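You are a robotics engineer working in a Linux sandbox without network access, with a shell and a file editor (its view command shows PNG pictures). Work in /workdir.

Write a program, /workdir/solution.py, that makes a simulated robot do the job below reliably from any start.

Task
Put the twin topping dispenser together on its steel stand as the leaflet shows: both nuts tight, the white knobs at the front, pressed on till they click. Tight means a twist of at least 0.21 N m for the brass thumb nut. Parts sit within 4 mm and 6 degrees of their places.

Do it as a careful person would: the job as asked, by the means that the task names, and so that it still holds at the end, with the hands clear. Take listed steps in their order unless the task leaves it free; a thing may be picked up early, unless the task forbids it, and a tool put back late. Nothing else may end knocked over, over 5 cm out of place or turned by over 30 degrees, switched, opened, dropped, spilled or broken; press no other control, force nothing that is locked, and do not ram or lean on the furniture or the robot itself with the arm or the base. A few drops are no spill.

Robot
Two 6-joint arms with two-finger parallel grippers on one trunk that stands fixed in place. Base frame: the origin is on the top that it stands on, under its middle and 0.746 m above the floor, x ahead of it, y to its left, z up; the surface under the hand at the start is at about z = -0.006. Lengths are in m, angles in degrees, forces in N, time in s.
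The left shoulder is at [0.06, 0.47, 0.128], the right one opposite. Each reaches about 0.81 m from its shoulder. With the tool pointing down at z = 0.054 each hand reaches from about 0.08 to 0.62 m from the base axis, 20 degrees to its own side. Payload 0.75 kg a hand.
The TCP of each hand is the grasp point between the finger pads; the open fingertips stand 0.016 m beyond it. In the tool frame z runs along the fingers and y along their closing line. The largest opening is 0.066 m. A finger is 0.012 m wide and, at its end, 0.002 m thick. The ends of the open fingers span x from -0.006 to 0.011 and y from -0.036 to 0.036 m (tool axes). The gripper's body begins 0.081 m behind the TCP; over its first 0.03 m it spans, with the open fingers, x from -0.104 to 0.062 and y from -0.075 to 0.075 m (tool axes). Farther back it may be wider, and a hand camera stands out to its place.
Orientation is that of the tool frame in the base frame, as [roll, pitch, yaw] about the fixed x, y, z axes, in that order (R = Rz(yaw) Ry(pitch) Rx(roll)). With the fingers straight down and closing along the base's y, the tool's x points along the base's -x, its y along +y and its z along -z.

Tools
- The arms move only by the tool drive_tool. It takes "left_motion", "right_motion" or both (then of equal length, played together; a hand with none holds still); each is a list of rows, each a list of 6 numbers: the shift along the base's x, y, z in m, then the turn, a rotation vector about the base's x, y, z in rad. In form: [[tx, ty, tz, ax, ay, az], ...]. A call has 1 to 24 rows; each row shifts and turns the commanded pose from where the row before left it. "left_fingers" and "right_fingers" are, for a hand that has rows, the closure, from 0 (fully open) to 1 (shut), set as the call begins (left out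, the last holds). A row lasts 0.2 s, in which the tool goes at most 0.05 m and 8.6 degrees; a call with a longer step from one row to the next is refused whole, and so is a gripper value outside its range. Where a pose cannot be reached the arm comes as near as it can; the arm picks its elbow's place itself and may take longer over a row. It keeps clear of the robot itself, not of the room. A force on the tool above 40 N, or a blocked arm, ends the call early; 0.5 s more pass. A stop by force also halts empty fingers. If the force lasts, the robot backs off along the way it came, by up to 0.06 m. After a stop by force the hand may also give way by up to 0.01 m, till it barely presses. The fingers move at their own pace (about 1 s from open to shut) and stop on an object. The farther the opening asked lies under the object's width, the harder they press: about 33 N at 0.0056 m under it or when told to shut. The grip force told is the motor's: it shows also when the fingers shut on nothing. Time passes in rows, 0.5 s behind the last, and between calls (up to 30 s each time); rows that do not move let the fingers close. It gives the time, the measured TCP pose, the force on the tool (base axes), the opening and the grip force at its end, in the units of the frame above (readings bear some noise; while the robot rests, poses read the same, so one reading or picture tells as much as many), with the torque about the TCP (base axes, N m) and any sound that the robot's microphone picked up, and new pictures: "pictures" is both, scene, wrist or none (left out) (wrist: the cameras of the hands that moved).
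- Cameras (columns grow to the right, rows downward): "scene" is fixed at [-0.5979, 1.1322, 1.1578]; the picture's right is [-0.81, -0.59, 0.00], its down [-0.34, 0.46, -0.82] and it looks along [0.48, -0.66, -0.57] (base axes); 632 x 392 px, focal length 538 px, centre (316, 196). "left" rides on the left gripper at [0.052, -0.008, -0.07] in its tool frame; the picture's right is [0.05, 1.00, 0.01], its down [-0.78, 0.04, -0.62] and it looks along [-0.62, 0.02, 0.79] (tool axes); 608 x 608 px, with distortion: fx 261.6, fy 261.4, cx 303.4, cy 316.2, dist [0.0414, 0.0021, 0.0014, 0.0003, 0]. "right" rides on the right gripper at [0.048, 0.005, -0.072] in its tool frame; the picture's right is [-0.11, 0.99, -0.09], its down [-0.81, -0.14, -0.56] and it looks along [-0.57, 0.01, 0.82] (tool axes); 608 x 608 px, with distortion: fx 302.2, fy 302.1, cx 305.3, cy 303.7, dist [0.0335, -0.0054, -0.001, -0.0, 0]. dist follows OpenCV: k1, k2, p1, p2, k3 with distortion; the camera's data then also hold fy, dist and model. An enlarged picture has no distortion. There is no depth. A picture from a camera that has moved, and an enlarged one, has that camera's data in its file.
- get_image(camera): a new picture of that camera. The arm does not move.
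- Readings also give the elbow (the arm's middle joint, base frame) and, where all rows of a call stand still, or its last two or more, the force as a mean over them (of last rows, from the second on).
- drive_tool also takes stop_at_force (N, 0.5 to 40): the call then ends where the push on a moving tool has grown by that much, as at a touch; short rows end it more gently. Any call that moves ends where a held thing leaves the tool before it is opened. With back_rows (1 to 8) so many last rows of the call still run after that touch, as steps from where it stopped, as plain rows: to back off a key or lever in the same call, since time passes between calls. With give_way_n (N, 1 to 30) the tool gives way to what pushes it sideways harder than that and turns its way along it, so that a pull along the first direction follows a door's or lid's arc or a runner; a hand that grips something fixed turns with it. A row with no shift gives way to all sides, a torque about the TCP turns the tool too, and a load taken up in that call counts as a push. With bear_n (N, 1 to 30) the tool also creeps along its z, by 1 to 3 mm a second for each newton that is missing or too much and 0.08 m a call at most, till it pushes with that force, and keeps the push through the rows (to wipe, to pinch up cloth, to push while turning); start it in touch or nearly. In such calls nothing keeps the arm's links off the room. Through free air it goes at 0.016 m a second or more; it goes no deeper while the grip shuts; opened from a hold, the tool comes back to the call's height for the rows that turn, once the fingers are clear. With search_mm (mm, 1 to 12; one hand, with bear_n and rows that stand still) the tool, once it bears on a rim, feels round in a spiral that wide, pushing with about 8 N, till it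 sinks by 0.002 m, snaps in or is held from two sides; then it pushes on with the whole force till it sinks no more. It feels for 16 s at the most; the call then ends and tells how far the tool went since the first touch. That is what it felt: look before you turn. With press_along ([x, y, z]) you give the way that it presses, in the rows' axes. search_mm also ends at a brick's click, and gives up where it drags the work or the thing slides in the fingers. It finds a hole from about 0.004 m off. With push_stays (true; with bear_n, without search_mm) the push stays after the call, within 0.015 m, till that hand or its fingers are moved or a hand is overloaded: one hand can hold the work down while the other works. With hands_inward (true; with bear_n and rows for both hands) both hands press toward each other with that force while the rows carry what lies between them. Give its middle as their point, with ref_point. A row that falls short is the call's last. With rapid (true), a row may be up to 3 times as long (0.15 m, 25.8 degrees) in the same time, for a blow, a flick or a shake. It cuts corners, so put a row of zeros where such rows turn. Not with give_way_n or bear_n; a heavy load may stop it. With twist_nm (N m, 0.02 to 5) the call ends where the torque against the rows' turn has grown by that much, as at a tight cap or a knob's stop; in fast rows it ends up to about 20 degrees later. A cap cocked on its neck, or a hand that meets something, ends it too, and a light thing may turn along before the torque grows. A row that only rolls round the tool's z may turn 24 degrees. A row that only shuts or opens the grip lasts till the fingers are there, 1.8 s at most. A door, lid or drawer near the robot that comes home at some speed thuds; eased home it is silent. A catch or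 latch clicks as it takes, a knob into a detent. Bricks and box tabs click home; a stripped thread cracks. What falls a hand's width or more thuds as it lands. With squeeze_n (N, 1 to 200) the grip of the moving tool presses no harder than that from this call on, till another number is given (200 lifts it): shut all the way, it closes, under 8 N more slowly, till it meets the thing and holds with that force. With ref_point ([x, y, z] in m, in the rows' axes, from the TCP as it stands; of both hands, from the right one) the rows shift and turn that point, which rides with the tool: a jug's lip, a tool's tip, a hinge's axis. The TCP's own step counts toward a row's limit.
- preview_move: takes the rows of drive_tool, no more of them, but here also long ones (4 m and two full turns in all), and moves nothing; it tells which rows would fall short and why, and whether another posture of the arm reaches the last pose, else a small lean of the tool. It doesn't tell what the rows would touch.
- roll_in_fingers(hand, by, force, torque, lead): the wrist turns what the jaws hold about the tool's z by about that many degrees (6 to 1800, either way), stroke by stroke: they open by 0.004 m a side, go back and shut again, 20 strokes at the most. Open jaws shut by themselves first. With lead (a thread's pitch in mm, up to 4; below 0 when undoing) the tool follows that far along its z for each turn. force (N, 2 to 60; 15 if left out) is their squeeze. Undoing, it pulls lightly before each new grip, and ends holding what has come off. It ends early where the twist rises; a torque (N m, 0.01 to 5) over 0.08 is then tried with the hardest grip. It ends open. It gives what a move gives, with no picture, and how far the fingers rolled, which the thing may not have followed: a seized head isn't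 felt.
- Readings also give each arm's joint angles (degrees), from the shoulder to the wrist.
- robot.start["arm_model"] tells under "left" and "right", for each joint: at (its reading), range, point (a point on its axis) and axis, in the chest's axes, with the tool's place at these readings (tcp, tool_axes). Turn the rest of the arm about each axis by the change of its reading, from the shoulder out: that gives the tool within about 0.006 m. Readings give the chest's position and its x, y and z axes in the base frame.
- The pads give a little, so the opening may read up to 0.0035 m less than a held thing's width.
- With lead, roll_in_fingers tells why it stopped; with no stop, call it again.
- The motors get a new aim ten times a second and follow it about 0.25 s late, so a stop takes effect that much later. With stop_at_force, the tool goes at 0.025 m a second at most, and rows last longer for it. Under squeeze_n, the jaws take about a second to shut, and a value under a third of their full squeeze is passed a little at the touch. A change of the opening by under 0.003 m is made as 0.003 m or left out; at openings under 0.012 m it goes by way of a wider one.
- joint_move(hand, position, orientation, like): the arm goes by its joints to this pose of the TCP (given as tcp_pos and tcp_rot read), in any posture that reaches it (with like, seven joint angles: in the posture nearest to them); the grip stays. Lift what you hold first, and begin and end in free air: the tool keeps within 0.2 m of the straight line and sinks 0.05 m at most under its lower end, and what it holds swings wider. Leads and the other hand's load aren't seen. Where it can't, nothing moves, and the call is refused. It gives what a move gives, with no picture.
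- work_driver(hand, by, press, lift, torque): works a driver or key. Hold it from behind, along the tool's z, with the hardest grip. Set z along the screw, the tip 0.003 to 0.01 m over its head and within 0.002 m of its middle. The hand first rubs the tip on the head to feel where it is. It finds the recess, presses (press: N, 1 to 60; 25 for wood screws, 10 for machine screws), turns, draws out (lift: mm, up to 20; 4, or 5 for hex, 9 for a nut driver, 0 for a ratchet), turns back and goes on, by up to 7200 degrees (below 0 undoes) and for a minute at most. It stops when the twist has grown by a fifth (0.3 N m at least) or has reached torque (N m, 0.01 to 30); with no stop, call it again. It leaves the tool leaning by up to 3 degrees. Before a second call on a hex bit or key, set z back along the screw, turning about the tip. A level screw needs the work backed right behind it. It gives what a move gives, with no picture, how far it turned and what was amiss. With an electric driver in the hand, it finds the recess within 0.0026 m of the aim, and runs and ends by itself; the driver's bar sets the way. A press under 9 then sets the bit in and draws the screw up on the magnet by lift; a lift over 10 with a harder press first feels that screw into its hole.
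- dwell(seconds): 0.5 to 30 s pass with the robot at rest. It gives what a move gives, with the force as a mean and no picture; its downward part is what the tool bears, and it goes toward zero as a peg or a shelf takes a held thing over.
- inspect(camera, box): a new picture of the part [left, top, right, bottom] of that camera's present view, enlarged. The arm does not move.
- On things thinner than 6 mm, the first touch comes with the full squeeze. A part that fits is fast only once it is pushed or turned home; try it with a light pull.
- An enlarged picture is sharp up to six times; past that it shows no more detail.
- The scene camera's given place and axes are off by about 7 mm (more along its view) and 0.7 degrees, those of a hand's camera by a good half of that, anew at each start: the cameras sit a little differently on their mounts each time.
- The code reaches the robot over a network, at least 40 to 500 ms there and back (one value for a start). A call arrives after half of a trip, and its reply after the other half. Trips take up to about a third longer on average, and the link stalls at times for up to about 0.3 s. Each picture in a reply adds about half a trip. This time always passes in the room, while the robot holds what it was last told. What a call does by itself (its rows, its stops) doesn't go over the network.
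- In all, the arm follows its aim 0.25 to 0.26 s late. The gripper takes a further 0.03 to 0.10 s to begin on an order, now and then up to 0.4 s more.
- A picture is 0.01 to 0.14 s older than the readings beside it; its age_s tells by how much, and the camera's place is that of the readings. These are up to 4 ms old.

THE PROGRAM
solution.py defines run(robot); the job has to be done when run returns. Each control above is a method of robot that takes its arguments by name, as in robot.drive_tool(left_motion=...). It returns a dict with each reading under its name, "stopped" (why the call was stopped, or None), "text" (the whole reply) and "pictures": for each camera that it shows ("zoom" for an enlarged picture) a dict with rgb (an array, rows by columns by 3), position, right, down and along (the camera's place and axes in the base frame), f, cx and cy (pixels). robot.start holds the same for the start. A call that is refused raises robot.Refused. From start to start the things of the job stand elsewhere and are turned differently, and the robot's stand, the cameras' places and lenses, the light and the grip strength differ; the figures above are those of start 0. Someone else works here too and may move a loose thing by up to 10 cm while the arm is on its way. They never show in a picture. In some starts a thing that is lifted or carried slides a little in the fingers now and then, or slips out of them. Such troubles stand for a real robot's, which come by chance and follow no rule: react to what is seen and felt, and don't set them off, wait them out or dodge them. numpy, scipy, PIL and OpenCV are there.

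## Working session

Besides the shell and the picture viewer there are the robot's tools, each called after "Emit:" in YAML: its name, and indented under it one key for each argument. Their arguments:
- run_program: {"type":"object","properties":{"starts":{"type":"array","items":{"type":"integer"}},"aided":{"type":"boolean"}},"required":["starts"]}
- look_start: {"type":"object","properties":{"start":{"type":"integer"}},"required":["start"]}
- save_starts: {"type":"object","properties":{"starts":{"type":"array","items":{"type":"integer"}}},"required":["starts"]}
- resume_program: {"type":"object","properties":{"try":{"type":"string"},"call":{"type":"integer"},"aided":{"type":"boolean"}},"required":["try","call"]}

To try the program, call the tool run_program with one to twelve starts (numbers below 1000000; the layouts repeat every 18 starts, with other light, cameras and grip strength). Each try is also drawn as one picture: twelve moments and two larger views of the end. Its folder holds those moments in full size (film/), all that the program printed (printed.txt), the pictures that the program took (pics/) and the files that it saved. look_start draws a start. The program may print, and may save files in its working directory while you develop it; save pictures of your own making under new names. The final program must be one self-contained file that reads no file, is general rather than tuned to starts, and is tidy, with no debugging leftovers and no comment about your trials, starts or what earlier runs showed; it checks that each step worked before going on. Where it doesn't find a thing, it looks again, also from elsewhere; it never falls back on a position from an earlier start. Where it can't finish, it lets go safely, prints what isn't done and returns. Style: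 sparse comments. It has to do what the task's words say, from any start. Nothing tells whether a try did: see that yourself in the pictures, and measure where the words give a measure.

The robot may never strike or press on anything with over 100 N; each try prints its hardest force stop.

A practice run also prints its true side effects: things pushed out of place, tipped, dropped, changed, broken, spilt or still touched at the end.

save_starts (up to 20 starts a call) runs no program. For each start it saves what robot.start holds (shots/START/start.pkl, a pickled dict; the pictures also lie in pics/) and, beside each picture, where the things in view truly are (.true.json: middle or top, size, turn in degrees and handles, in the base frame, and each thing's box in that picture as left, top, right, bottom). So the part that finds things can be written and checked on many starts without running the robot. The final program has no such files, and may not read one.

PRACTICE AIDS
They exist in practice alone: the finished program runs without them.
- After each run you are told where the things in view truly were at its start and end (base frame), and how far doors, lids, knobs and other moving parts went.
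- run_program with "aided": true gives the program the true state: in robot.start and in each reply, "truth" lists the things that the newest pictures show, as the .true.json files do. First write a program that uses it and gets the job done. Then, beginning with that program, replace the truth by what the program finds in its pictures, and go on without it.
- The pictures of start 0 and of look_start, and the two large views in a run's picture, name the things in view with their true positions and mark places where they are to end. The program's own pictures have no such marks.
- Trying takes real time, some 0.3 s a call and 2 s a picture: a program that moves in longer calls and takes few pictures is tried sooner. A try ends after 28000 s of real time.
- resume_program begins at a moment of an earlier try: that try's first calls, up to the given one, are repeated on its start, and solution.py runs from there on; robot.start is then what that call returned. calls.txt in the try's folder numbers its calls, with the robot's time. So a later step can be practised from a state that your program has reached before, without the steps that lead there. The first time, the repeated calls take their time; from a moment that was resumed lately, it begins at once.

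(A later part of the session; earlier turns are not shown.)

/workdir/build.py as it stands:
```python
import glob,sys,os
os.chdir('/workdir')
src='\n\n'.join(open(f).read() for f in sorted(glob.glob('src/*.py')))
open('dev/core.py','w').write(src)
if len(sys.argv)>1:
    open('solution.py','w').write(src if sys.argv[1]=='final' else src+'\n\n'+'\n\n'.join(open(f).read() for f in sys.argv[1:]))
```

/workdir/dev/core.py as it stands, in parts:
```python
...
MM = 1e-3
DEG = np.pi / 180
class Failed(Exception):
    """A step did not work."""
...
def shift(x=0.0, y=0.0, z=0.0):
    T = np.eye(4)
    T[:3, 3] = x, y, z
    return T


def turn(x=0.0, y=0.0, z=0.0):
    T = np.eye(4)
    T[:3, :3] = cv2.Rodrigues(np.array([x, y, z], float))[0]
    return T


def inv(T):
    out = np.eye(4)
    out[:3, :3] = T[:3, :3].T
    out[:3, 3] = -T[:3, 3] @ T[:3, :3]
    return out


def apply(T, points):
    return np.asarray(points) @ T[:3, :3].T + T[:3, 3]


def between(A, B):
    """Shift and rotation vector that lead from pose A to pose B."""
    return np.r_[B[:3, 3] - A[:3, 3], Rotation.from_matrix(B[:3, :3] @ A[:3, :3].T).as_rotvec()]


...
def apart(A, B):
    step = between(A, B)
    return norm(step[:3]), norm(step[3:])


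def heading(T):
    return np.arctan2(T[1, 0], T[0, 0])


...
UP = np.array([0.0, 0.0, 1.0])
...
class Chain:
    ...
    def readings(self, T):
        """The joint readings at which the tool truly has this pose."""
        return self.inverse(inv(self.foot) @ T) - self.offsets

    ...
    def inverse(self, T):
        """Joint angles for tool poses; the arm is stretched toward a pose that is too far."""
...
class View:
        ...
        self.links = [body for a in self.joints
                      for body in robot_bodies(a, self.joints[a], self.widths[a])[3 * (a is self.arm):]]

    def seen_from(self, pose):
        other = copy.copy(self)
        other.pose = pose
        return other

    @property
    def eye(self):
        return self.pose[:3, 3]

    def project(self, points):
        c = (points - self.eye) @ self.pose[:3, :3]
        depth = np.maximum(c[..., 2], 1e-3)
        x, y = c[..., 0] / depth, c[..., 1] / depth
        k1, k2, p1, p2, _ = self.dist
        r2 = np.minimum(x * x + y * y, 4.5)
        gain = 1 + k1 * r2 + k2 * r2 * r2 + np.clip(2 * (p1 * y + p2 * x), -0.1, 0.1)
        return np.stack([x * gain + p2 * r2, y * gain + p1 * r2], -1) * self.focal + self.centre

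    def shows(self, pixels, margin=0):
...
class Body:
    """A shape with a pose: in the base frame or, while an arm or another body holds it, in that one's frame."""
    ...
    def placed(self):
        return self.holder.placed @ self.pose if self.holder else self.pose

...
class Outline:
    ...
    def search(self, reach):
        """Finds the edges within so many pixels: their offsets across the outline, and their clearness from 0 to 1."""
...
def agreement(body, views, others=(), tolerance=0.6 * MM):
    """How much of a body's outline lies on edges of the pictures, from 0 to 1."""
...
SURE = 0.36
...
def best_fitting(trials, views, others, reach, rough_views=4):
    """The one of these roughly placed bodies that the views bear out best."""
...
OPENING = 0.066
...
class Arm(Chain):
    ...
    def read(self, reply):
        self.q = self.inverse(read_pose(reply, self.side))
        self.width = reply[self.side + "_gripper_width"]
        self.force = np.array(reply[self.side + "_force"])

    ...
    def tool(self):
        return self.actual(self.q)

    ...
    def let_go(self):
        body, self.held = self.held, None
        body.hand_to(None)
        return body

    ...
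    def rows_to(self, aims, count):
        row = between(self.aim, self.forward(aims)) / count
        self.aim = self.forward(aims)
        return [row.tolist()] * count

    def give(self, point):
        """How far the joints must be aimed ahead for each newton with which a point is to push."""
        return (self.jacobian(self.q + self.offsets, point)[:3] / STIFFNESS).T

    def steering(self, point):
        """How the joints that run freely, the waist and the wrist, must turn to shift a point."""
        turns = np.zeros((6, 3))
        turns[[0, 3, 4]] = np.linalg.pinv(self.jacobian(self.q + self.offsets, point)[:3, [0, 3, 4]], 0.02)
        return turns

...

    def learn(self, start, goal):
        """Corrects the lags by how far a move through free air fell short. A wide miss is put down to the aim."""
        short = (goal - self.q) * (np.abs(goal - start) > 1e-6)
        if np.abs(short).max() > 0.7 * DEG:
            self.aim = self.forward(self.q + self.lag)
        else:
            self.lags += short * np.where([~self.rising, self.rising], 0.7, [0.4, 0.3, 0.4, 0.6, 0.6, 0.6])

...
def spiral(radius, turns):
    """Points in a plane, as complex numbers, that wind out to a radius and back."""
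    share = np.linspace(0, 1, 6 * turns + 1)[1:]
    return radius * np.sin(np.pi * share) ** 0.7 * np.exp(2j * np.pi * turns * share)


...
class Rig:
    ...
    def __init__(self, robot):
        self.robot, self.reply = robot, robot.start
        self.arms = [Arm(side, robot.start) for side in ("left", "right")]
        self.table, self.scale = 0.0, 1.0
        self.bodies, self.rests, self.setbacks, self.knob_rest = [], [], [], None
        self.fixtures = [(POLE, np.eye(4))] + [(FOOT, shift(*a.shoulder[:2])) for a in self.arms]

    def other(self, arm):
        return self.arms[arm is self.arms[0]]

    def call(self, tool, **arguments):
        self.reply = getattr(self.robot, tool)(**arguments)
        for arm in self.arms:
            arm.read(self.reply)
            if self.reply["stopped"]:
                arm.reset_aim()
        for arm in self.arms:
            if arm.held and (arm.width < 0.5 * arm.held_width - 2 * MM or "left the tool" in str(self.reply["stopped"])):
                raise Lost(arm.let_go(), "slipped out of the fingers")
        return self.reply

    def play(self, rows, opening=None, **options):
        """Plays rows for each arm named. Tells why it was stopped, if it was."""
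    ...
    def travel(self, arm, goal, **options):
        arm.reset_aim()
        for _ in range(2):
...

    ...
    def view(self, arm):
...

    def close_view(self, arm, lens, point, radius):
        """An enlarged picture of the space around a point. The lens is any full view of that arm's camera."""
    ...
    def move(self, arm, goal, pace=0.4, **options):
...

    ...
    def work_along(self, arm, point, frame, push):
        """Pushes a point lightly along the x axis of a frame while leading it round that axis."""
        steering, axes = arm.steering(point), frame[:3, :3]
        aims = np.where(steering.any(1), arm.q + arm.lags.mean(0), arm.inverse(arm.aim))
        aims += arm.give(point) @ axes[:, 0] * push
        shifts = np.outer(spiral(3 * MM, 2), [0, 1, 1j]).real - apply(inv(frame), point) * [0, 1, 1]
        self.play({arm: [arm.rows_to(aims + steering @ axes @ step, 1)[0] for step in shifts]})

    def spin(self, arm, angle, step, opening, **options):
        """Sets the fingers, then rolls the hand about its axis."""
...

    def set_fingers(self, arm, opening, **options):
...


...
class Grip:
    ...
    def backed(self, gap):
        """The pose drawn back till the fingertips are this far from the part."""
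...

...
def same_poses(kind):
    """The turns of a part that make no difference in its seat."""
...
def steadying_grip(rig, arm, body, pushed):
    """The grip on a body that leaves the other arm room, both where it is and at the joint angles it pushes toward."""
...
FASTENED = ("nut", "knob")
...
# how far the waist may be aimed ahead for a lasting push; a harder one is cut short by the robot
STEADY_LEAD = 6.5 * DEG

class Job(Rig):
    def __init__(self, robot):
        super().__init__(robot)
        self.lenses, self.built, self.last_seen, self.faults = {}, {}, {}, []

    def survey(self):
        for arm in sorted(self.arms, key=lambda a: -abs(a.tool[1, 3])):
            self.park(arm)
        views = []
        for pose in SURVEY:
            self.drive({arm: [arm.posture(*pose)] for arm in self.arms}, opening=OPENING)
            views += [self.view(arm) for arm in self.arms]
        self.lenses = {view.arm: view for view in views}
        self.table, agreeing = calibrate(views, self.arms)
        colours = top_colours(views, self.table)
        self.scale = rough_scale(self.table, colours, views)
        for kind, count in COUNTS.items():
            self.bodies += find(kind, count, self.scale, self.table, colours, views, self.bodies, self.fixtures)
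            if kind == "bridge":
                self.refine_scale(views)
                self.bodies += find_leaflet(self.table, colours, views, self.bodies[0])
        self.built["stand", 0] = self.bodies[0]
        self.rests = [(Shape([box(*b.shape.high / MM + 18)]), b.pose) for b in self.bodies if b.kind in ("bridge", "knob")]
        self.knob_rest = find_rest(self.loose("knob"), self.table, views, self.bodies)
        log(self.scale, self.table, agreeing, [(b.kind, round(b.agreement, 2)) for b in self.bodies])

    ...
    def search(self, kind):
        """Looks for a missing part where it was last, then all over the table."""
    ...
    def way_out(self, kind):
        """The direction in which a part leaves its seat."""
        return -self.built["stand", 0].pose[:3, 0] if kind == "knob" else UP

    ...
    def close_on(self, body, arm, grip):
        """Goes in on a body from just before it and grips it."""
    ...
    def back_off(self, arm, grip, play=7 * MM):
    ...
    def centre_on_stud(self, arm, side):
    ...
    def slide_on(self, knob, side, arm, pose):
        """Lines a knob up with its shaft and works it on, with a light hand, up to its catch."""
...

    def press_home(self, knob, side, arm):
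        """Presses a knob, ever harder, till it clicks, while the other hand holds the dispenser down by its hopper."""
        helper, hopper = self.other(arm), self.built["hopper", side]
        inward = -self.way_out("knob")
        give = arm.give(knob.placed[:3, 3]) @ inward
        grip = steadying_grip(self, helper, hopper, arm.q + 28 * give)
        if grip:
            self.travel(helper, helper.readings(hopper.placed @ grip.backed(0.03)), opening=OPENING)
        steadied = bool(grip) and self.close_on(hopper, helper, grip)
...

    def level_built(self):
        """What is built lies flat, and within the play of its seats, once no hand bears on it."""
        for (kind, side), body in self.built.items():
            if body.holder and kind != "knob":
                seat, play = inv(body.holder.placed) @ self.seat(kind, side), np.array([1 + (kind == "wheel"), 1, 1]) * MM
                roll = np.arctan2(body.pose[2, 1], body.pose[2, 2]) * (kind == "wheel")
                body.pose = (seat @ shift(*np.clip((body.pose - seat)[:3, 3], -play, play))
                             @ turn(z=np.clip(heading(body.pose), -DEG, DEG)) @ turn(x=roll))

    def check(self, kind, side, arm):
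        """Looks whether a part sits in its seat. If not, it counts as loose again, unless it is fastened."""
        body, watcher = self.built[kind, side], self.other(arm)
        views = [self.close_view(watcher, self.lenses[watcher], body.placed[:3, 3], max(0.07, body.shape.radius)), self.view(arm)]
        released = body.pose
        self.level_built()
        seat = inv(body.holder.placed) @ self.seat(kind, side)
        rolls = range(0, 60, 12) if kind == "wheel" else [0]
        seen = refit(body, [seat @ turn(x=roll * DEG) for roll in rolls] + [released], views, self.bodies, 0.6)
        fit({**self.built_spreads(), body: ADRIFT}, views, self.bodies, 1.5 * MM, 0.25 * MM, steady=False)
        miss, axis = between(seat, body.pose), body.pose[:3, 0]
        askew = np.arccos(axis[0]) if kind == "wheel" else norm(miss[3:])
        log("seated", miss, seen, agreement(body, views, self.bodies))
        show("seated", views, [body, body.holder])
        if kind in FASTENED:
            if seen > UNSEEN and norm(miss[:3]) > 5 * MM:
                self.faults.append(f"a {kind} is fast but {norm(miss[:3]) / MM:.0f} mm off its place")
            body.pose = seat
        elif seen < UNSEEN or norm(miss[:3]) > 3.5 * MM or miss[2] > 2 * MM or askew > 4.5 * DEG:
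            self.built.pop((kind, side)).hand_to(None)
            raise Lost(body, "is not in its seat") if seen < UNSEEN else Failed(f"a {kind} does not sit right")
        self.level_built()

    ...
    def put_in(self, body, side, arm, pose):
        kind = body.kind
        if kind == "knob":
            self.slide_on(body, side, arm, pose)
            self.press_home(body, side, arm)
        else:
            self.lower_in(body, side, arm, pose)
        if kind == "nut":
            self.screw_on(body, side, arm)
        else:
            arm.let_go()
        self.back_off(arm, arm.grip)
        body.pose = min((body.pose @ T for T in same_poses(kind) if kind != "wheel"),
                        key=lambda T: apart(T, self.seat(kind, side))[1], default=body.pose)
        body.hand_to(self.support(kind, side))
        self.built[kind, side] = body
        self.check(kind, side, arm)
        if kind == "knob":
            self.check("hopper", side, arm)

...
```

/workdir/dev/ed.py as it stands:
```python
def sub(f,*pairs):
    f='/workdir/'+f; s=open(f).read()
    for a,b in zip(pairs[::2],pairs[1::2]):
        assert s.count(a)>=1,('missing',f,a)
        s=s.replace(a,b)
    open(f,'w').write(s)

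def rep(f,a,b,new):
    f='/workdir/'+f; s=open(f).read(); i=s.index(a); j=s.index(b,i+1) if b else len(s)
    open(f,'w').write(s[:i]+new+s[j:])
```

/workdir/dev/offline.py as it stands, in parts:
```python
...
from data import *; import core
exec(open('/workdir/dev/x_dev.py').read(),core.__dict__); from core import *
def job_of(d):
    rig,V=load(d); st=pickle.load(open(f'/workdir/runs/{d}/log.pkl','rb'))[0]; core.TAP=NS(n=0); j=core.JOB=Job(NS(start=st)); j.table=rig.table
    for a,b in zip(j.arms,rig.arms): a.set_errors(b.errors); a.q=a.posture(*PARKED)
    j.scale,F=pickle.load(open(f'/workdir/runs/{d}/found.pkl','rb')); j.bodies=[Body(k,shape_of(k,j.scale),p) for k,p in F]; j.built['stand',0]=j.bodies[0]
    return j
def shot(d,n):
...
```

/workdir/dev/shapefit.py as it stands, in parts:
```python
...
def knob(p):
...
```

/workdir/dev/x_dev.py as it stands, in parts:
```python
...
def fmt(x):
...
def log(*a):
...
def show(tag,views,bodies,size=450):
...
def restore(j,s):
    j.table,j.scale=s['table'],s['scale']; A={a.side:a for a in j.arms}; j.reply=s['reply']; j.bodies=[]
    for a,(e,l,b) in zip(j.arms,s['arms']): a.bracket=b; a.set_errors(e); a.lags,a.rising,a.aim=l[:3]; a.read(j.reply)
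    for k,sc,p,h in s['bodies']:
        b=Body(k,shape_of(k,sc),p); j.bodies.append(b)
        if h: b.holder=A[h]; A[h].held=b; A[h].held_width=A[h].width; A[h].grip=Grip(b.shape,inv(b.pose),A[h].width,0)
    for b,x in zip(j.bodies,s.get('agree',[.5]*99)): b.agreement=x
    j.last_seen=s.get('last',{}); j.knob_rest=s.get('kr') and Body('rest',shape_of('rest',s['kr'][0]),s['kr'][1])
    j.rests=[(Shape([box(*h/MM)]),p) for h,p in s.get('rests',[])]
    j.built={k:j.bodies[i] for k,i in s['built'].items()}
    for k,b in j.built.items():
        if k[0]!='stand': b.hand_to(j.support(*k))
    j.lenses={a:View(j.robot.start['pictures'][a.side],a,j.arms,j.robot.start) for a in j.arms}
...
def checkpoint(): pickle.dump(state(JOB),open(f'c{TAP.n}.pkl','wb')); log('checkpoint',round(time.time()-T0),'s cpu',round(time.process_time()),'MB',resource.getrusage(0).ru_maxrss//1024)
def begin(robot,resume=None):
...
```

```bash
cd /workdir; awk '/== nut/{f=1} f' runs/037_start12/log.txt | head -42 | cut -c1-200; grep -n -B6 -A6 "40 N\|force on" runs/037_start8/log.txt | cut -c1-220 | head -40; sed -n 60,116p src/30_shapes.py
```

```text
127 == nut 1 left 0 lean 0 0.0281 [-49.0, 30.0, 67.0, -2.0, 83.0, -2.0]
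131 look [-0.6 0.4 0.7 | -0.0 -0.0 -0.0] 0.629
136 trim 4 [0.4 -0.9 -0.3] [-1.0 0.2 -0.2 | 0.6 -0.0 -0.8]
139 trim 2 [-0.3 0.5 -0.1] [0.5 -0.1 -0.1 | 0.4 -0.3 -0.5]
140 width 0.027 0.0281 [0.5 -0.1 -0.1 | 0.4 -0.3 -0.5]
142 held [0.6 0.0 -0.7 | -0.0 -0.8 0.0] 0.715
152 measure [0.3 -0.4 -0.2 | -1.1 -0.7 0.0] [0.4 -0.1 0.0 | -0.0 -0.0 -0.0] [0.65, 0.63, 0.68, 0.44, 0.56, 0.77]
152 at [1.4 -0.9 15.6 | -1.0 -0.6 0.1] 15.2 16
154 trim 0 [0.4 0.4 0.0] [-0.0 -0.5 0.7 | -0.0 0.1 0.1]
157 measure [0.0 -0.3 0.0 | -0.6 -0.5 -0.0] [-0.3 0.1 0.0 | 0.0 -0.0 0.0] [0.69, 0.7, 0.56, 0.77]
157 at [-0.3 0.6 -0.9 | 0.2 0.2 -0.1] -0.978 -0.777
160 trim 0 [0.5 -0.6 0.0] [-0.8 0.2 0.1 | -0.4 -0.1 0.1]
161   > drive_tool stopped in row 13 (left hand): the held thing left the tool; the commanded pose is now the measured one
161 stroke 0 False [7.6 3.0 33.6] 138 0.0091
161 FAILED a nut fell off its stud
161 checkpoint 442 s cpu 62 MB 479
163 checkpoint 445 s cpu 62 MB 479
176 search 4 []
184 search 4 []
196 search 4 []
207 search 4 []
220 search 4 []
233 search 4 []
245 search 4 []
245 FAILED a nut is nowhere to be seen
245 checkpoint 629 s cpu 71 MB 479
245 checkpoint 629 s cpu 71 MB 479
257 search 4 []
265 search 4 []
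277 search 4 []
288 search 4 []
301 search 4 []
314 search 4 []
326 search 4 []
326 FAILED a nut is nowhere to be seen
326 checkpoint 827 s cpu 80 MB 479
326 checkpoint 827 s cpu 80 MB 479
338 search 4 []
346 search 4 []
358 search 4 []
369 search 4 []
382 search 4 []
97-328 stroke 4 False [-2.1 -2.0 25.5] 157 0.0283
98-335 trim 4 [-1.0 0.8 0.1] [0.1 1.3 1.1 | -0.2 0.2 0.1]
99-336 stroke 5 False [-1.3 0.3 18.3] 158 0.0281
100-339 trim 0 [-0.4 0.7 0.0] [0.2 0.7 -1.0 | -0.0 0.0 0.0]
101-341 stroke 6 False [-0.4 2.6 17.8] 157 0.0283
102-348 trim 4 [1.0 0.5 -0.1] [1.2 -0.4 1.2 | -0.3 0.4 -0.4]
103:349   > drive_tool stopped in row 11 (right hand): the force on the tool passed its limit at 40 N (the readings are from after the stop); the commanded pose is now the measured one
104-349 stroke 7 False [0.5 -13.9 23.2] -51.1 0.0188
105-355 trim 4 [0.2 -0.2 0.1] [-0.1 -0.3 -1.4 | -0.1 -0.6 0.4]
106-356   > drive_tool stopped in row 10 (right hand): the torque grew by the amount asked; the commanded pose is now the measured one
107-356 stroke 8 True [-1.1 -0.2 19.7] -46.2 0.0277
108-358 trim 1 [-0.6 0.1 0.1] [-0.5 0.5 -1.2 | -0.2 -0.9 0.4]
109-359   > drive_tool stopped in row 10 (right hand): the torque grew by the amount asked; the commanded pose is now the measured one
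    ring = apply(T, np.array(circle(radius, z, y)) * MM)
    normal = np.tile(T[:3, 2] * facing, (len(ring), 1))
    return np.stack([ring, np.roll(ring, -1, 0), normal, normal], 1)


def paired(*solids):
    return list(solids) + [s.moved(turn(z=np.pi)) for s in solids]


class Shape:
    """A union of solids, with points along the edges that a camera can see."""

    def __init__(self, solids, holes=(), scale=1.0, spacing=MM):
        self.solids = [Solid(*s.rings * scale / MM) for s in solids]
        planes = [s.planes() for s in self.solids]
        self.planes = np.concatenate(planes)
        self.starts = np.cumsum([0] + [len(p) for p in planes[:-1]])
        self.corners = np.concatenate([s.rings.reshape(-1, 3) for s in self.solids])
        self.low, self.high = self.corners.min(0), self.corners.max(0)
        self.middle = (self.low + self.high) / 2
        self.radius = norm(self.corners - self.middle).max()
        self.edges = np.concatenate([s.edges() for s in self.solids] + [h * [[scale], [scale], [1], [1]] for h in holes])
        counts = np.ceil(norm(self.edges[:, 1] - self.edges[:, 0]) / spacing).astype(int)
        which = np.repeat(np.arange(len(counts)), counts)
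        share = np.concatenate([(np.arange(n) + 0.5) / n for n in counts])
        a, b, n1, n2 = self.edges[which].transpose(1, 0, 2)
        points = a + (b - a) * share[:, None]
        bend = np.sum(n1 * n2, 1)
        beside = [self.depth(points + 0.12 * MM * d) < 0 for d in (unit(n1 - n2) + n1 / 4, unit(n2 - n1) + n2 / 4, unit(n1 + n2))]
        filled = np.sum(beside, 0)
        real = np.where(bend > 0.9, ~beside[2], (filled == 0) | (filled == 2))
        self.which, self.share = which[real], share[real]
        self.points, self.tangents = points[real], unit(b - a)[real]
        self.normals = np.stack([n1, n2])[:, real]
        self.smooth = ((bend > 0.9) & (bend < 0.9999))[real]
        self.lengths = (norm(b - a) / counts[which])[real]
        pool = np.r_[self.corners[ConvexHull(self.corners).vertices], self.points]
        self.sparse = pool[np.unique(np.round(pool / (self.radius / 14 + MM)), axis=0, return_index=True)[1]]

    def depth(self, points):
        """Roughly the distance of points from the shape; below zero inside it."""
        heights = points @ self.planes[:, :3].T + self.planes[:, 3]
        return np.maximum.reduceat(heights, self.starts, axis=1).min(1)

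    def hides(self, eye, points):
        """For each point and solid, whether the solid lies on the line of sight."""
        far = points @ self.planes[:, :3].T + self.planes[:, 3] + 0.08 * MM
        near = self.planes[:, :3] @ eye + self.planes[:, 3] + 0.08 * MM
        fall = near - far
        crossing = near / np.where(np.abs(fall) < 1e-12, 1e-12, fall)
        enters = np.maximum.reduceat(np.where(fall >= 0, crossing, 0), self.starts, axis=1)
        leaves = np.minimum.reduceat(np.where(fall < 0, crossing, 1), self.starts, axis=1)
        return np.maximum(enters, 0) < np.minimum(leaves, 1)

    def facing(self, eye):
        front = np.sum(self.normals * (eye - self.points), 2) > 0
        return np.flatnonzero(np.where(self.smooth, front[0] != front[1], front.any(0)))
```

```bash
cd /workdir; python3 - <<'E'
import glob,re,numpy as np
for f in sorted(glob.glob('runs/03[37]_start*/log.txt')):
    cur=[]
    def out():
        if cur:
            a=np.array(cur); print(f[5:-8],hd,'n',len(a),'lat',' '.join(f'{x:.0f}' for x in np.hypot(a[:,0],a[:,1])),'| z %.0f..%.0f'%(a[:,2].min(),a[:,2].max()),'w %.1f..%.1f'%(a[:,3].min()*1e3,a[:,3].max()*1e3), 'mean',np.median(a[:,:2],0))
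    for l in open(f):
        if '== nut' in l: out(); cur=[]; hd=' '.join(l.split()[3:5])+l[l.index('['):].strip().replace('.0','').replace(',','')
        m=re.search(r'stroke \d+ \w+ \[(.*)\] \S+ (\S+)',l)
        if m: cur.append([*map(float,m[1].split()),float(m[2])])
    out()
E
sed -n 80,104p runs/037_start8/log.txt | cut -c1-150
```

```text
033_start0 1 left[-52 26 71 -0 85 5] n 10 lat 1 1 1 1 2 2 1 3 2 2 | z 19..24 w 30.6..31.8 mean [0.95 0.1 ]
033_start0 -1 right[43 15 88 -1 78 -7] n 10 lat 3 1 1 1 1 1 1 5 1 0 | z 22..23 w 30.6..31.8 mean [0.05 0.65]
033_start1 1 left[-43 12 94 -2 72 7] n 10 lat 1 1 1 1 0 0 2 5 0 0 | z 19..21 w 28.7..29.7 mean [ 0.05 -0.05]
033_start1 -1 right[52 35 59 -2 85 4] n 10 lat 2 0 1 1 1 1 1 0 0 0 | z 16..29 w 28.7..29.0 mean [-0.45 -0.95]
033_start4 1 left[-41 14 90 2 75 -3] n 10 lat 2 0 1 1 1 1 1 2 2 0 | z 19..23 w 28.7..30.0 mean [-0.2  -0.35]
033_start4 -1 right[55 42 46 -11 95 -6] n 10 lat 1 1 0 1 1 1 1 1 0 1 | z 16..24 w 27.4..30.0 mean [-0.3  -0.75]
033_start5 1 left[-52 8 99 -2 72 3] n 9 lat 1 1 1 0 0 0 1 0 1 | z 20..22 w 27.5..28.8 mean [0.  0.4]
033_start5 -1 right[56 24 76 -0 82 -7] n 9 lat 2 2 1 1 2 2 2 2 1 | z 18..24 w 27.5..28.5 mean [-0.3 -1.5]
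033_start7 -1 right[44 13 93 2 73 8] n 11 lat 0 0 1 1 1 1 2 1 2 1 7 | z 22..24 w 27.0..29.3 mean [-0.5  0.2]
033_start7 1 left[-54 31 64 3 83 7] n 11 lat 1 0 0 0 1 1 1 0 1 1 1 | z 17..24 w 28.3..29.4 mean [-0.3  0.2]
033_start8 1 left[-51 33 60 1 88 2] n 11 lat 2 1 6 2 2 0 2 4 3 1 2 | z 16..27 w 26.8..28.5 mean [-0.9  1. ]
033_start8 -1 right[40 20 81 3 80 -0] n 10 lat 1 1 1 2 1 0 1 0 0 0 | z 22..23 w 27.7..29.1 mean [-0.15  0.45]
037_start10 1 left[-47 24 75 -0 81 9] n 10 lat 1 0 0 2 0 1 2 1 1 0 | z 18..22 w 28.8..30.0 mean [0.15 0.1 ]
037_start10 -1 right[47 22 78 -1 81 4] n 10 lat 2 2 2 2 2 2 3 4 1 0 | z 16..23 w 26.9..30.0 mean [-1.   -1.45]
037_start11 -1 right[52 38 50 3 91 3] n 9 lat 0 1 1 1 0 1 4 2 1 | z 20..29 w 30.4..31.5 mean [-0.4 -0.1]
037_start11 1 left[-41 5 101 -1 72 10] n 9 lat 0 1 0 0 1 1 6 2 1 | z 20..23 w 29.8..31.5 mean [-0.6  0.2]
037_start12 1 left[-49 30 67 -2 83 -2] n 1 lat 8 | z 34..34 w 9.1..9.1 mean [7.6 3. ]
037_start4 -1 right[55 41 47 -11 95 -6] n 10 lat 1 1 1 1 1 1 3 1 1 0 | z 16..23 w 27.1..30.0 mean [-0.75 -0.25]
037_start4 1 left[-41 14 90 2 75 -4] n 10 lat 2 2 2 1 1 1 2 3 1 1 | z 21..24 w 28.7..30.0 mean [-0.85 -0.65]
037_start8 1 left[-51 33 60 1 88 3] n 10 lat 0 1 1 1 1 1 1 3 7 3 | z 16..28 w 26.4..29.1 mean [-0.7  0.7]
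037_start8 -1 right[40 20 81 3 80 0] n 10 lat 1 1 2 0 3 1 3 14 1 1 | z 18..26 w 18.8..28.3 mean [-0.35  0.2 ]
037_start9 1 left[-56 24 77 -0 81 7] n 13 lat 1 0 2 0 11 1 1 1 1 2 3 1 0 | z 18..23 w 25.6..29.8 mean [-0.1  0.4]
037_start9 -1 right[49 6 102 6 72 -4] n 12 lat 2 1 2 1 2 0 3 3 2 6 0 0 | z 19..23 w 28.8..29.2 mean [-0.55 -1.75]
284 trim 1 [0.7 0.1 -0.0] [0.3 -0.5 -0.4 | -0.5 -0.2 0.0]
285 width 0.0279 0.0295 [0.3 -0.6 -0.8 | -0.5 -0.1 -0.1]
287 held [0.6 0.0 -0.7 | 0.3 -0.2 0.0] 0.721
296 measure [0.3 -0.5 -1.0 | -0.7 0.0 -0.0] [0.1 -0.4 0.0 | 0.0 -0.0 -0.1] [0.79, 0.73, 0.72, 0.47, 0.61, 0.7]
296 at [-1.8 -2.3 11.9 | -1.2 0.5 0.1] 11.4 12.3
298 trim 0 [-0.4 0.4 -0.0] [0.1 0.6 0.9 | -0.2 0.2 -0.0]
301 measure [0.4 0.4 0.1 | 0.6 -1.3 0.0] [0.2 0.1 0.0 | 0.0 0.0 -0.1] [0.64, 0.72, 0.64, 0.71]
301 at [0.1 0.1 -1.6 | -0.2 -0.4 0.1] -1.78 -1.49
305 trim 2 [-0.4 0.2 -0.0] [-0.2 0.3 0.3 | 0.3 -0.3 -0.0]
306 stroke 0 False [0.3 0.8 21.5] 157 0.0283
311 trim 4 [0.5 0.6 -0.0] [0.6 -0.1 0.7 | 0.7 -1.1 0.0]
312 stroke 1 False [-0.2 0.5 25.7] 157 0.0281
315 trim 0 [0.1 -0.8 0.0] [-0.5 -0.6 1.1 | -0.0 -0.1 0.1]
317 stroke 2 False [0.5 2.0 21.0] 157 0.0281
322 trim 4 [-1.2 0.7 0.1] [-0.2 1.3 -1.3 | 0.2 0.6 0.4]
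324 stroke 3 False [-0.3 -0.4 19.6] 157 0.0283
326 trim 1 [-0.2 -0.4 0.1] [-0.4 -0.1 0.1 | -0.1 0.5 0.3]
328 stroke 4 False [-2.1 -2.0 25.5] 157 0.0283
335 trim 4 [-1.0 0.8 0.1] [0.1 1.3 1.1 | -0.2 0.2 0.1]
336 stroke 5 False [-1.3 0.3 18.3] 158 0.0281
339 trim 0 [-0.4 0.7 0.0] [0.2 0.7 -1.0 | -0.0 0.0 0.0]
341 stroke 6 False [-0.4 2.6 17.8] 157 0.0283
348 trim 4 [1.0 0.5 -0.1] [1.2 -0.4 1.2 | -0.3 0.4 -0.4]
349   > drive_tool stopped in row 11 (right hand): the force on the tool passed its limit at 40 N (the readings are from after the stop); the commande
349 stroke 7 False [0.5 -13.9 23.2] -51.1 0.0188
```

```bash
cd /workdir; ls runs/037_start12 | grep -E "^v1[4-9].*jpg"; ls runs/037_start12/film; ls runs/037_start12/pics | sed -n 1,400p | grep png | tr '\n' ' ' | cut -c1-900; python3 dev/mont.py runs/037_start12/v157_measure.jpg -c 1 -s 1
```

```text
v142_held.jpg
v152_measure.jpg
v157_measure.jpg
v176_search.jpg
v184_search.jpg
v196_search.jpg
00_0s.png
01_84s.png
02_133s.png
03_214s.png
04_341s.png
05_481s.png
06_745s.png
07_981s.png
08_1219s.png
09_1501s.png
10_1757s.png
11_2130s.png
000_left.png 000_right.png 000_scene.png 005_left.png 006_right.png 009_left.png 010_right.png 012_left.png 013_right.png 016_left.png 017_right.png 019_left.png 020_right.png 023_left.png 024_right.png 026_left.png 027_right.png 030_left.png 031_right.png 033_left.png 034_right.png 037_left.png 038_right.png 040_left.png 041_right.png 045_right.png 054_right.png 061_zoom.png 062_zoom.png 065_zoom.png 066_zoom.png 067_right.png 075_zoom.png 076_zoom.png 077_right.png 085_zoom.png 086_zoom.png 087_right.png 097_zoom.png 098_zoom.png 099_right.png 103_zoom.png 104_right.png 108_right.png 118_right.png 124_zoom.png 125_zoom.png 129_zoom.png 130_zoom.png 131_right.png 138_zoom.png 139_zoom.png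 140_right.png 143_zoom.png 144_zoom.png 145_right.png 149_zoom.png 150_right.png 155_left.png 167_left.png 172_zoom.png 177_zoom.png 178_left.png 182_zoom.png 183_left.png 195_left.png 198_left.png 202
```

View /tmp/m.png

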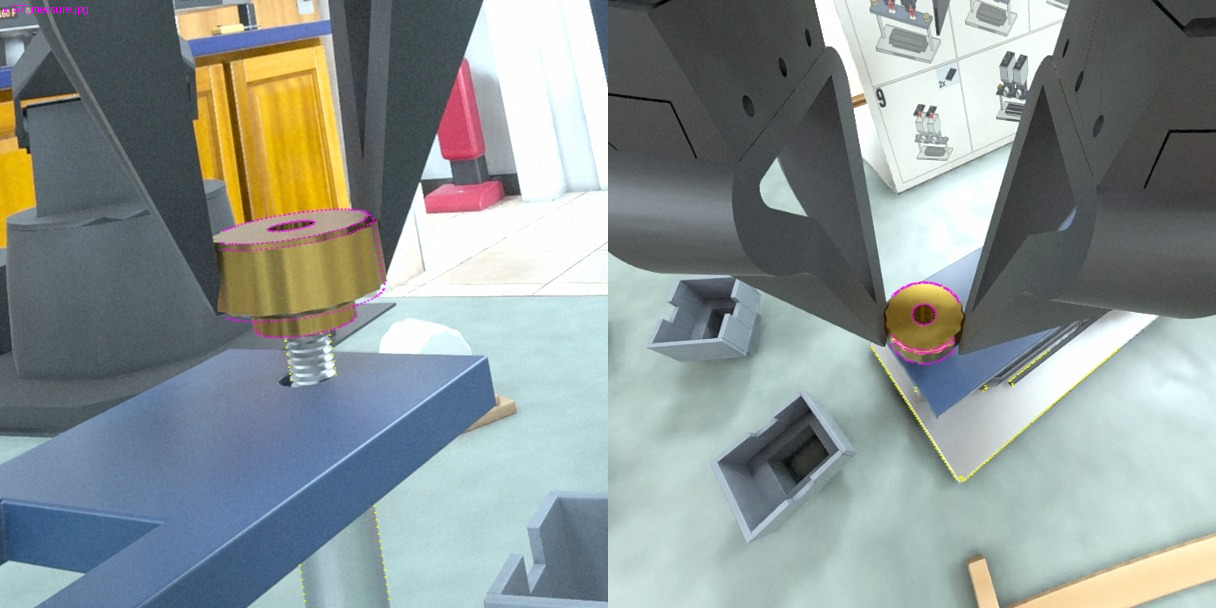

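```bash
cd /workdir; python3 - <<'E'
exec(open('/workdir/dev/ed.py').read())
rep('src/70_job.py',"    def press_home(","    def level_built(",'''    def hold_down(self, helper, side, pushed):
        """Takes hold of a hopper, if one can be reached clear of the other arm. Tells the grip."""
        for hopper in (self.built["hopper", side], self.built["hopper", -side]):
            if grip := steadying_grip(self, helper, hopper, pushed):
                self.travel(helper, helper.readings(hopper.placed @ grip.backed(0.03)), opening=OPENING)
                return grip if self.close_on(hopper, helper, grip) else None

    def press_home(self, knob, side, arm, helped):
        """Presses a knob ever harder, rocking it so that it cannot bind, till it clicks or the stand gives way."""
        helper, clicks, inward, point = self.other(arm), self.clicks, -self.way_out("knob"), knob.placed[:3, 3]
        loads = {arm: arm.give(point) @ (inward - 0.25 * UP)}
        grip = helped and self.hold_down(helper, side, arm.q + 24 * loads[arm])
        if grip:
            loads[helper] = helper.give(helper.tool[:3, 3]) @ -UP
        pivot = shift(*point) @ turn(z=heading(self.stand.pose))
        rocking = [arm.readings(pivot @ turn(y=w.real) @ turn(z=w.imag) @ inv(pivot) @ arm.tool) - arm.q for w in spiral(3.5 * DEG, 2)]
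        at_ease, steady = {a: a.at_ease for a in loads}, STEADY_LEAD / abs(loads[arm][0])
        for push in (9, 11, 13, 14.5, 16, 17.5, 19, 21, 23, 25, 27):
            aims = {a: at_ease[a] + min(push, steady) * loads[a] for a in loads}
            rows = {a: a.rows_to(aims[a], 5) for a in loads}
            shove = np.clip(push - steady, 0, 10) * loads[arm] * [1, 0, 0, 0, 0, 0]
            rows[arm] += [arm.rows_to(aims[arm] + extra, 1)[0] for extra in rocking + [shove] * 3]
            self.play(rows)
            advance = (knob.placed[:3, 3] - point) @ inward
            log("push", push, steady, list(arm.force), apply(inv(self.built["chute", side].placed), knob.placed[:3, 3]) / self.scale)
            if self.clicks > clicks or advance > 0.012:
                break
        at_ease[arm] += arm.steering(point) @ inward * max(advance - 5 * MM, 0)
        self.play({a: a.rows_to(at_ease[a], 8) for a in loads})
        if grip:
            self.back_off(helper, grip, 12 * MM)

    def click_on(self, knob, side, arm, pose):
        """Presses a knob onto its shaft: with one hand first, then with the other holding the dispenser down."""
        seat, clicks = inv(self.stand.pose) @ pose, self.clicks
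        for helped in (False, True, True):
            self.slide_on(knob, side, arm, self.stand.pose @ seat)
            if self.clicks == clicks:
                self.press_home(knob, side, arm, helped)
            if self.clicks > clicks:
                return
            self.move(arm, shift(*0.035 * self.way_out("knob")) @ arm.tool, 0.1, touching=True)
            self.locate_stand([self.view(a) for a in self.arms])
        raise Failed("a knob does not click")

    def locate_stand(self, views):
        """Finds the stand again, as it may have been pushed."""
        stand = self.stand
        trials = [Body("stand", stand.shape, stand.pose @ turn(z=angle * DEG)) for angle in range(-9, 10)]
        others = [b for b in self.bodies if b is not stand]
        found = best_fitting(trials, views, others, 0.03)
        log("stand", between(stand.pose, found.pose), found.agreement, agreement(stand, views, others))
        if found.agreement > max(SURE, agreement(stand, views, others) + 0.1):
            stand.pose = found.pose
        show("stand", views, [stand])
        self.level_built()

''')
sub('src/70_job.py','''            self.slide_on(body, side, arm, pose)
            self.press_home(body, side, arm)
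''','''            self.click_on(body, side, arm, pose)
''',"STEADY_LEAD = 6.5","STEADY_LEAD = 7",'-self.built["stand", 0].pose[:3, 0]','-self.stand.pose[:3, 0]',
'self.built["stand", 0] = self.bodies[0]','self.stand = self.built["stand", 0] = self.bodies[0]',
'self.lenses, self.built, self.last_seen, self.faults = {}, {}, {}, []','self.stand, self.lenses, self.built, self.last_seen, self.faults = None, {}, {}, {}, []',
'''        self.check(kind, side, arm)
        if kind == "knob":''','''        if kind in FASTENED:
            self.locate_stand([self.view(a) for a in self.arms])
        self.check(kind, side, arm)
        if kind == "knob":''')
sub('src/60_motion.py','''    def learn(self''','''    @property
    def at_ease(self):
        """The aims with which the arm stays where it is and presses on nothing."""
        return self.q + self.lags.mean(0)

    def learn(self''',"arm.q + arm.lags.mean(0)","arm.at_ease",
"self.table, self.scale = 0.0, 1.0","self.table, self.scale, self.clicks = 0.0, 1.0, 0",
'''        for arm in self.arms:
            arm.read(self.reply)''','''        self.clicks += any(word in str(self.reply.get("heard")) for word in ("snap", "click"))
        for arm in self.arms:
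            arm.read(self.reply)''')
sub('dev/x_dev.py',"    for k,b in j.built.items():\n        if k[0]","    j.stand=j.bodies[0]\n    for k,b in j.built.items():\n        if k[0]")
sub('dev/offline.py',"j.built['stand',0]=j.bodies[0]","j.stand=j.built['stand',0]=j.bodies[0]")
E
cat > dev/x_knob2.py <<'E'
RESUME=('037_start10',702); SIDE=1; HELPED=False
def run(robot):
    job=begin(robot,RESUME); arm=job.arms[0]; knob=arm.held; so=job.slide_on; n=[0]
    def first(*a):
        n[0]+=1
        if n[0]>1: so(*a)
    job.slide_on=first
    if HELPED:
        ph=job.press_home; job.press_home=lambda k,s,a,h: ph(k,s,a,True)
    pose=min((job.seat('knob',SIDE)@T for T in same_poses('knob')),key=lambda T:apart(T,knob.placed)[1])
    try: job.put_in(knob,SIDE,arm,pose); log('DONE',job.faults)
    except Exception: log('ERROR',traceback.format_exc()[-400:])
    checkpoint()
E
python3 build.py dev/x_dev.py dev/x_knob2.py; python3 -m pyflakes dev/core.py | grep -v "'log'\|'show'\|'checkpoint'"; grep -h "heard" runs/03*/log.txt | sed 's/.*heard: //; s/|.*//' | sort | uniq -c; cat dev/fake.py | head -40
```

```text
     12 snap
      5 snap 
      1 thud
      1 thud 
      1 thud, thud
import pickle,numpy as np
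class Fake:
    class Refused(Exception): pass
    def __init__(s,S,i):
        s.S=S; s.start=pickle.load(open(f'/workdir/shots/{i}/start.pkl','rb')); s.r=dict(s.start); s.r['stopped']=None; s.T={h:S.read_pose(s.start,h) for h in('left','right')}; s.trace=[]
    def drive_tool(s,**k):
        s.r=dict(s.r)
        for i in range(max(len(k.get(h+'_motion',[])) for h in s.T)):
            for h in s.T:
                if h+'_motion' in k:
                    r=np.array(k[h+'_motion'][i]); assert s.S.norm(r[:3])<.05 and s.S.norm(r[3:])<.15; s.T[h]=s.S.stepped(s.T[h],r)
            s.trace.append(dict(s.T))
        for h in s.T: s.r[h+'_tcp_pos']=s.T[h][:3,3]; s.r[h+'_tcp_rot']=s.S.Rotation.from_matrix(s.T[h][:3,:3]).as_euler('xyz',degrees=True)
        return s.r
    def get_image(s,camera): return s.start
python3.13: No module named pyflakes
```

Emit:
resume_program:
  try: "037_start10"
  call: 702

```text
start 10: the program ran to its end; ended at 1537 s after 12 calls; force stops 0; side effects: the hand isn't clear of topping hopper0; picture: runs/049_start10/film.png
truly, at the start (base frame, m): spill dish middle [0.079, -0.241, 0.008], turned -5.0 degrees; dispenser bridge middle [0.205, 0.013, 0.014], turned 76.0 degrees; topping chute middle [0.293, 0.465, 0.025], turned 56.0 degrees; paddle wheel middle [0.486, 0.223, 0.018], turned -91.0 degrees; topping hopper middle [0.58, 0.001, 0.061], turned -116.0 degrees; hopper lid middle [0.524, 0.317, 0.012], turned -178.0 degrees; topping chute middle [0.248, -0.348, 0.025], turned 112.0 degrees; paddle wheel middle [0.351, -0.352, 0.018], turned -127.0 degrees; topping hopper middle [0.455, -0.279, 0.061], turned -108.0 degrees; hopper lid middle [0.481, -0.39, 0.012], turned 67.0 degrees; brass thumb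 nut middle [0.304, 0.215, 0.006], turned -114.0 degrees; paddle knob middle [0.177, 0.327, 0.02], turned -79.0 degrees; brass thumb nut middle [0.225, -0.211, 0.006], turned 161.0 degrees; paddle knob middle [0.195, 0.256, 0.02], turned 104.0 degrees; leaflet middle [0.652, -0.341, 0.124], turned -91.0 degrees; knob rest middle [0.186, 0.292, 0.003], turned -76.0 degrees
truly, at the end (base frame, m): spill dish middle [0.375, -0.003, 0.021], turned 89.0 degrees; dispenser bridge middle [0.375, -0.005, 0.108], turned 89.0 degrees; topping chute middle [0.377, 0.046, 0.115], turned -91.0 degrees; paddle wheel middle [0.367, 0.046, 0.141], turned -92.0 degrees; topping hopper middle [0.377, 0.045, 0.196], turned -91.0 degrees; hopper lid middle [0.524, 0.317, 0.012], turned -178.0 degrees; topping chute middle [0.375, -0.055, 0.115], turned 89.0 degrees; paddle wheel middle [0.366, -0.056, 0.141], turned -92.0 degrees; topping hopper middle [0.375, -0.055, 0.196], turned -91.0 degrees; hopper lid middle [0.481, -0.39, 0.012], turned 67.0 degrees; brass thumb nut middle [0.379, 0.122, 0.12], turned -80.0 degrees; paddle knob middle [0.177, 0.327, 0.02], turned -79.0 degrees; brass thumb nut middle [0.373, -0.131, 0.12], turned 142.0 degrees; paddle knob middle [0.332, 0.047, 0.141], turned -92.0 degrees; dispenser stand middle [0.376, -0.004, 0.061], turned -91.0 degrees; bridge rest middle [0.215, -0.009, 0.004], turned -95.0 degrees
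714 DONE []
```

```bash
cd /workdir; cat runs/049_start10/log.txt | cut -c1-200; ls runs | tail -3; grep -c rocking src/70_job.py
```

```text
703 push 9 19.2 [-11.3, 4.4, 1.9] [-41.8 1.5 57.1]
704 push 11 19.2 [-13.1, 3.4, 3.8] [-41.5 1.4 57.1]
705   > drive_tool heard: snap
705 push 13 19.2 [-11.8, 1.2, 0.6] [-39.6 2.3 59.0]
710 stand [1.1 0.9 0.3 | 0.0 0.0 0.0] 0.722 0.377
712 seated [-0.8 -0.8 0.0 | -0.0 -0.3 1.6] 0.757 0.735
714 seated [0.5 -0.2 -0.2 | -0.1 -0.0 0.2] 0.663 0.65
714 DONE []
714 checkpoint 87 s cpu 5 MB 286
047_start11
048_start11
049_start10
3
```

```bash
cd /workdir; cat > dev/x_nut.py <<'E'
RESUME=('037_start12',157); SIDE=1
def run(robot):
    job=begin(robot,RESUME); arm=job.arms[0]; w=job.arms[1]; nut=arm.held; opening=arm.width+.016
    arm.let_go(); job.set_fingers(arm,opening); seat=job.seat('nut',SIDE)
    def pic(): show('n',[job.close_view(w,job.lenses[w],seat[:3,3]+UP*.01,.04)],[nut])
    pic(); job.centre_on_stud(arm,SIDE); pic()
    for k in range(6):
        s=job.spin(arm,30*DEG if k else 1e-3,15.1*DEG,0,twist_nm=.12,squeeze_n=11)
        print(TAP.n,fmt(between(seat,arm.tool)[:3]),round(arm.q[5]/DEG),arm.width,arm.force,job.reply['left_ft_torque'],job.reply['left_grasp_force'],s); pic()
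E
python3 build.py dev/x_dev.py dev/x_nut.py
```

```text
(no output)
```

Emit:
resume_program:
  try: "037_start12"
  call: 157

```text
start 12: the program ran to its end; ended at 306 s after 19 calls; force stops 0; side effects: topping nut0 is still touched; picture: runs/050_start12/film.png
truly, at the start (base frame, m): spill dish middle [0.254, -0.467, 0.008], turned -11.0 degrees; dispenser bridge middle [0.229, 0.038, 0.014], turned -91.0 degrees; topping chute middle [0.521, 0.173, 0.024], turned -36.0 degrees; paddle wheel middle [0.487, 0.305, 0.018], turned -65.0 degrees; topping hopper middle [0.409, 0.455, 0.058], turned 23.0 degrees; hopper lid middle [0.591, 0.297, 0.012], turned -19.0 degrees; topping chute middle [0.405, 0.172, 0.024], turned -87.0 degrees; paddle wheel middle [0.438, -0.388, 0.018], turned -97.0 degrees; topping hopper middle [0.408, -0.242, 0.058], turned -3.0 degrees; hopper lid middle [0.228, -0.279, 0.012], turned 128.0 degrees; brass thumb nut middle [0.336, 0.273, 0.006], turned 115.0 degrees; paddle knob middle [0.266, 0.394, 0.02], turned 60.0 degrees; brass thumb nut middle [0.334, -0.249, 0.006], turned -82.0 degrees; paddle knob middle [0.228, 0.327, 0.02], turned -32.0 degrees; dispenser stand middle [0.376, -0.027, 0.058], turned -96.0 degrees; bridge rest middle [0.239, 0.055, 0.005], turned -115.0 degrees
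truly, at the end (base frame, m): spill dish middle [0.376, -0.026, 0.021], turned 84.0 degrees; dispenser bridge middle [0.375, -0.028, 0.101], turned -96.0 degrees; topping chute middle [0.521, 0.173, 0.024], turned -36.0 degrees; paddle wheel middle [0.487, 0.305, 0.018], turned -65.0 degrees; topping hopper middle [0.409, 0.455, 0.058], turned 23.0 degrees; hopper lid middle [0.591, 0.297, 0.012], turned -19.0 degrees; topping chute middle [0.405, 0.172, 0.024], turned -87.0 degrees; paddle wheel middle [0.438, -0.388, 0.018], turned -97.0 degrees; topping hopper middle [0.408, -0.242, 0.058], turned -3.0 degrees; hopper lid middle [0.228, -0.279, 0.012], turned 128.0 degrees; brass thumb nut middle [0.388, 0.092, 0.132], turned -34.0 degrees; paddle knob middle [0.266, 0.394, 0.02], turned 60.0 degrees; brass thumb nut middle [0.334, -0.249, 0.006], turned -82.0 degrees; paddle knob middle [0.228, 0.327, 0.02], turned -32.0 degrees; dispenser stand middle [0.376, -0.027, 0.058], turned -95.0 degrees; bridge rest middle [0.239, 0.055, 0.005], turned -115.0 degrees
165 [-0.2 0.5 23.4] -1 0.0269 [-0.3 -1.1 -0.3] [-0.15, -0.07, -0.01] 9.4 None
167 [-0.3 0.8 23.7] 28 0.0269 [ 3.  -3.6  0.5] [0.07, -0.04, 0.01] 8.8 None
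169 [-1.4 1.4 26.6] 58 0.0269 [-2.2  1.7 -2.1] [-0.04, -0.05, 0.0] 8.4 None
171 [-1.3 1.1 32.2] 89 0.0269 [-5.9  6.2 -2.7] [-0.01, -0.06, 0.02] 8.8 None
173 [-0.7 1.5 35.3] 118 0.0269 [-7.2  8.9 -2.6] [-0.18, -0.07, -0.04] 9.6 None
175 [1.0 2.4 35.1] 148 0.0269 [0.  1.2 1.6] [0.08, 0.17, 0.02] 8.8 None
```

```bash
cd /workdir; cat runs/050_start12/log.txt; python3 dev/mont.py runs/050_start12/v1*_n.jpg -c 4 -s 0.55; python3 - <<'E'
import sys; sys.path.insert(0,'/workdir/dev')
from offline import *
for f in sorted(glob.glob('runs/050_start12/v*.pkl')):
    n=int(f.split('/v')[1][:3]); j,V,B=shot('050_start12',n); a=j.arms[0]
    print(n,(a.q/DEG).round(2),'aim-q',((a.inverse(a.aim)-a.q)/DEG).round(2),(a.lags[:,1:3]/DEG).round(2).tolist())
E
```

```text
163 trim 2 [-0.1 0.6 -0.0] [0.5 -0.3 1.6 | -0.4 -0.3 -0.0]
159 [-49.1   31.9   61.69  -1.76  88.37  -1.55] aim-q [ 0.06 -0.27  0.09  0.13  0.07 -0.1 ] [[-1.28, -0.24], [-0.54, 0.36]]
164 [-49.04  29.26  66.71  -1.97  82.47  -1.48] aim-q [ 0.07 -1.02 -0.38  0.06  0.52  0.01] [[-1.2, -0.31], [-0.51, 0.32]]
166 [-48.99  29.25  66.66  -2.08  82.83  -1.23] aim-q [ 0.02 -1.01 -0.33  0.17  0.16 -0.18] [[-1.2, -0.31], [-0.51, 0.32]]
168 [-48.82  29.24  66.62  -2.46  82.95  28.29] aim-q [-0.15 -0.99 -0.29  0.55  0.04  0.3 ] [[-1.2, -0.31], [-0.51, 0.32]]
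170 [-48.74  29.19  66.15  -2.81  83.86  58.27] aim-q [-0.23 -0.95  0.19  0.9  -0.86  0.32] [[-1.2, -0.31], [-0.51, 0.32]]
172 [-48.6   29.16  65.14  -3.19  84.92  88.64] aim-q [-0.37 -0.92  1.19  1.28 -1.92 -0.06] [[-1.2, -0.31], [-0.51, 0.32]]
174 [-48.6   29.41  64.12  -2.97  86.02 118.46] aim-q [-0.37 -1.17  2.21  1.06 -3.03  0.13] [[-1.2, -0.31], [-0.51, 0.32]]
176 [-48.61  29.63  63.8   -2.4   86.26 148.22] aim-q [-0.36 -1.38  2.54  0.49 -3.27  0.37] [[-1.2, -0.31], [-0.51, 0.32]]
```

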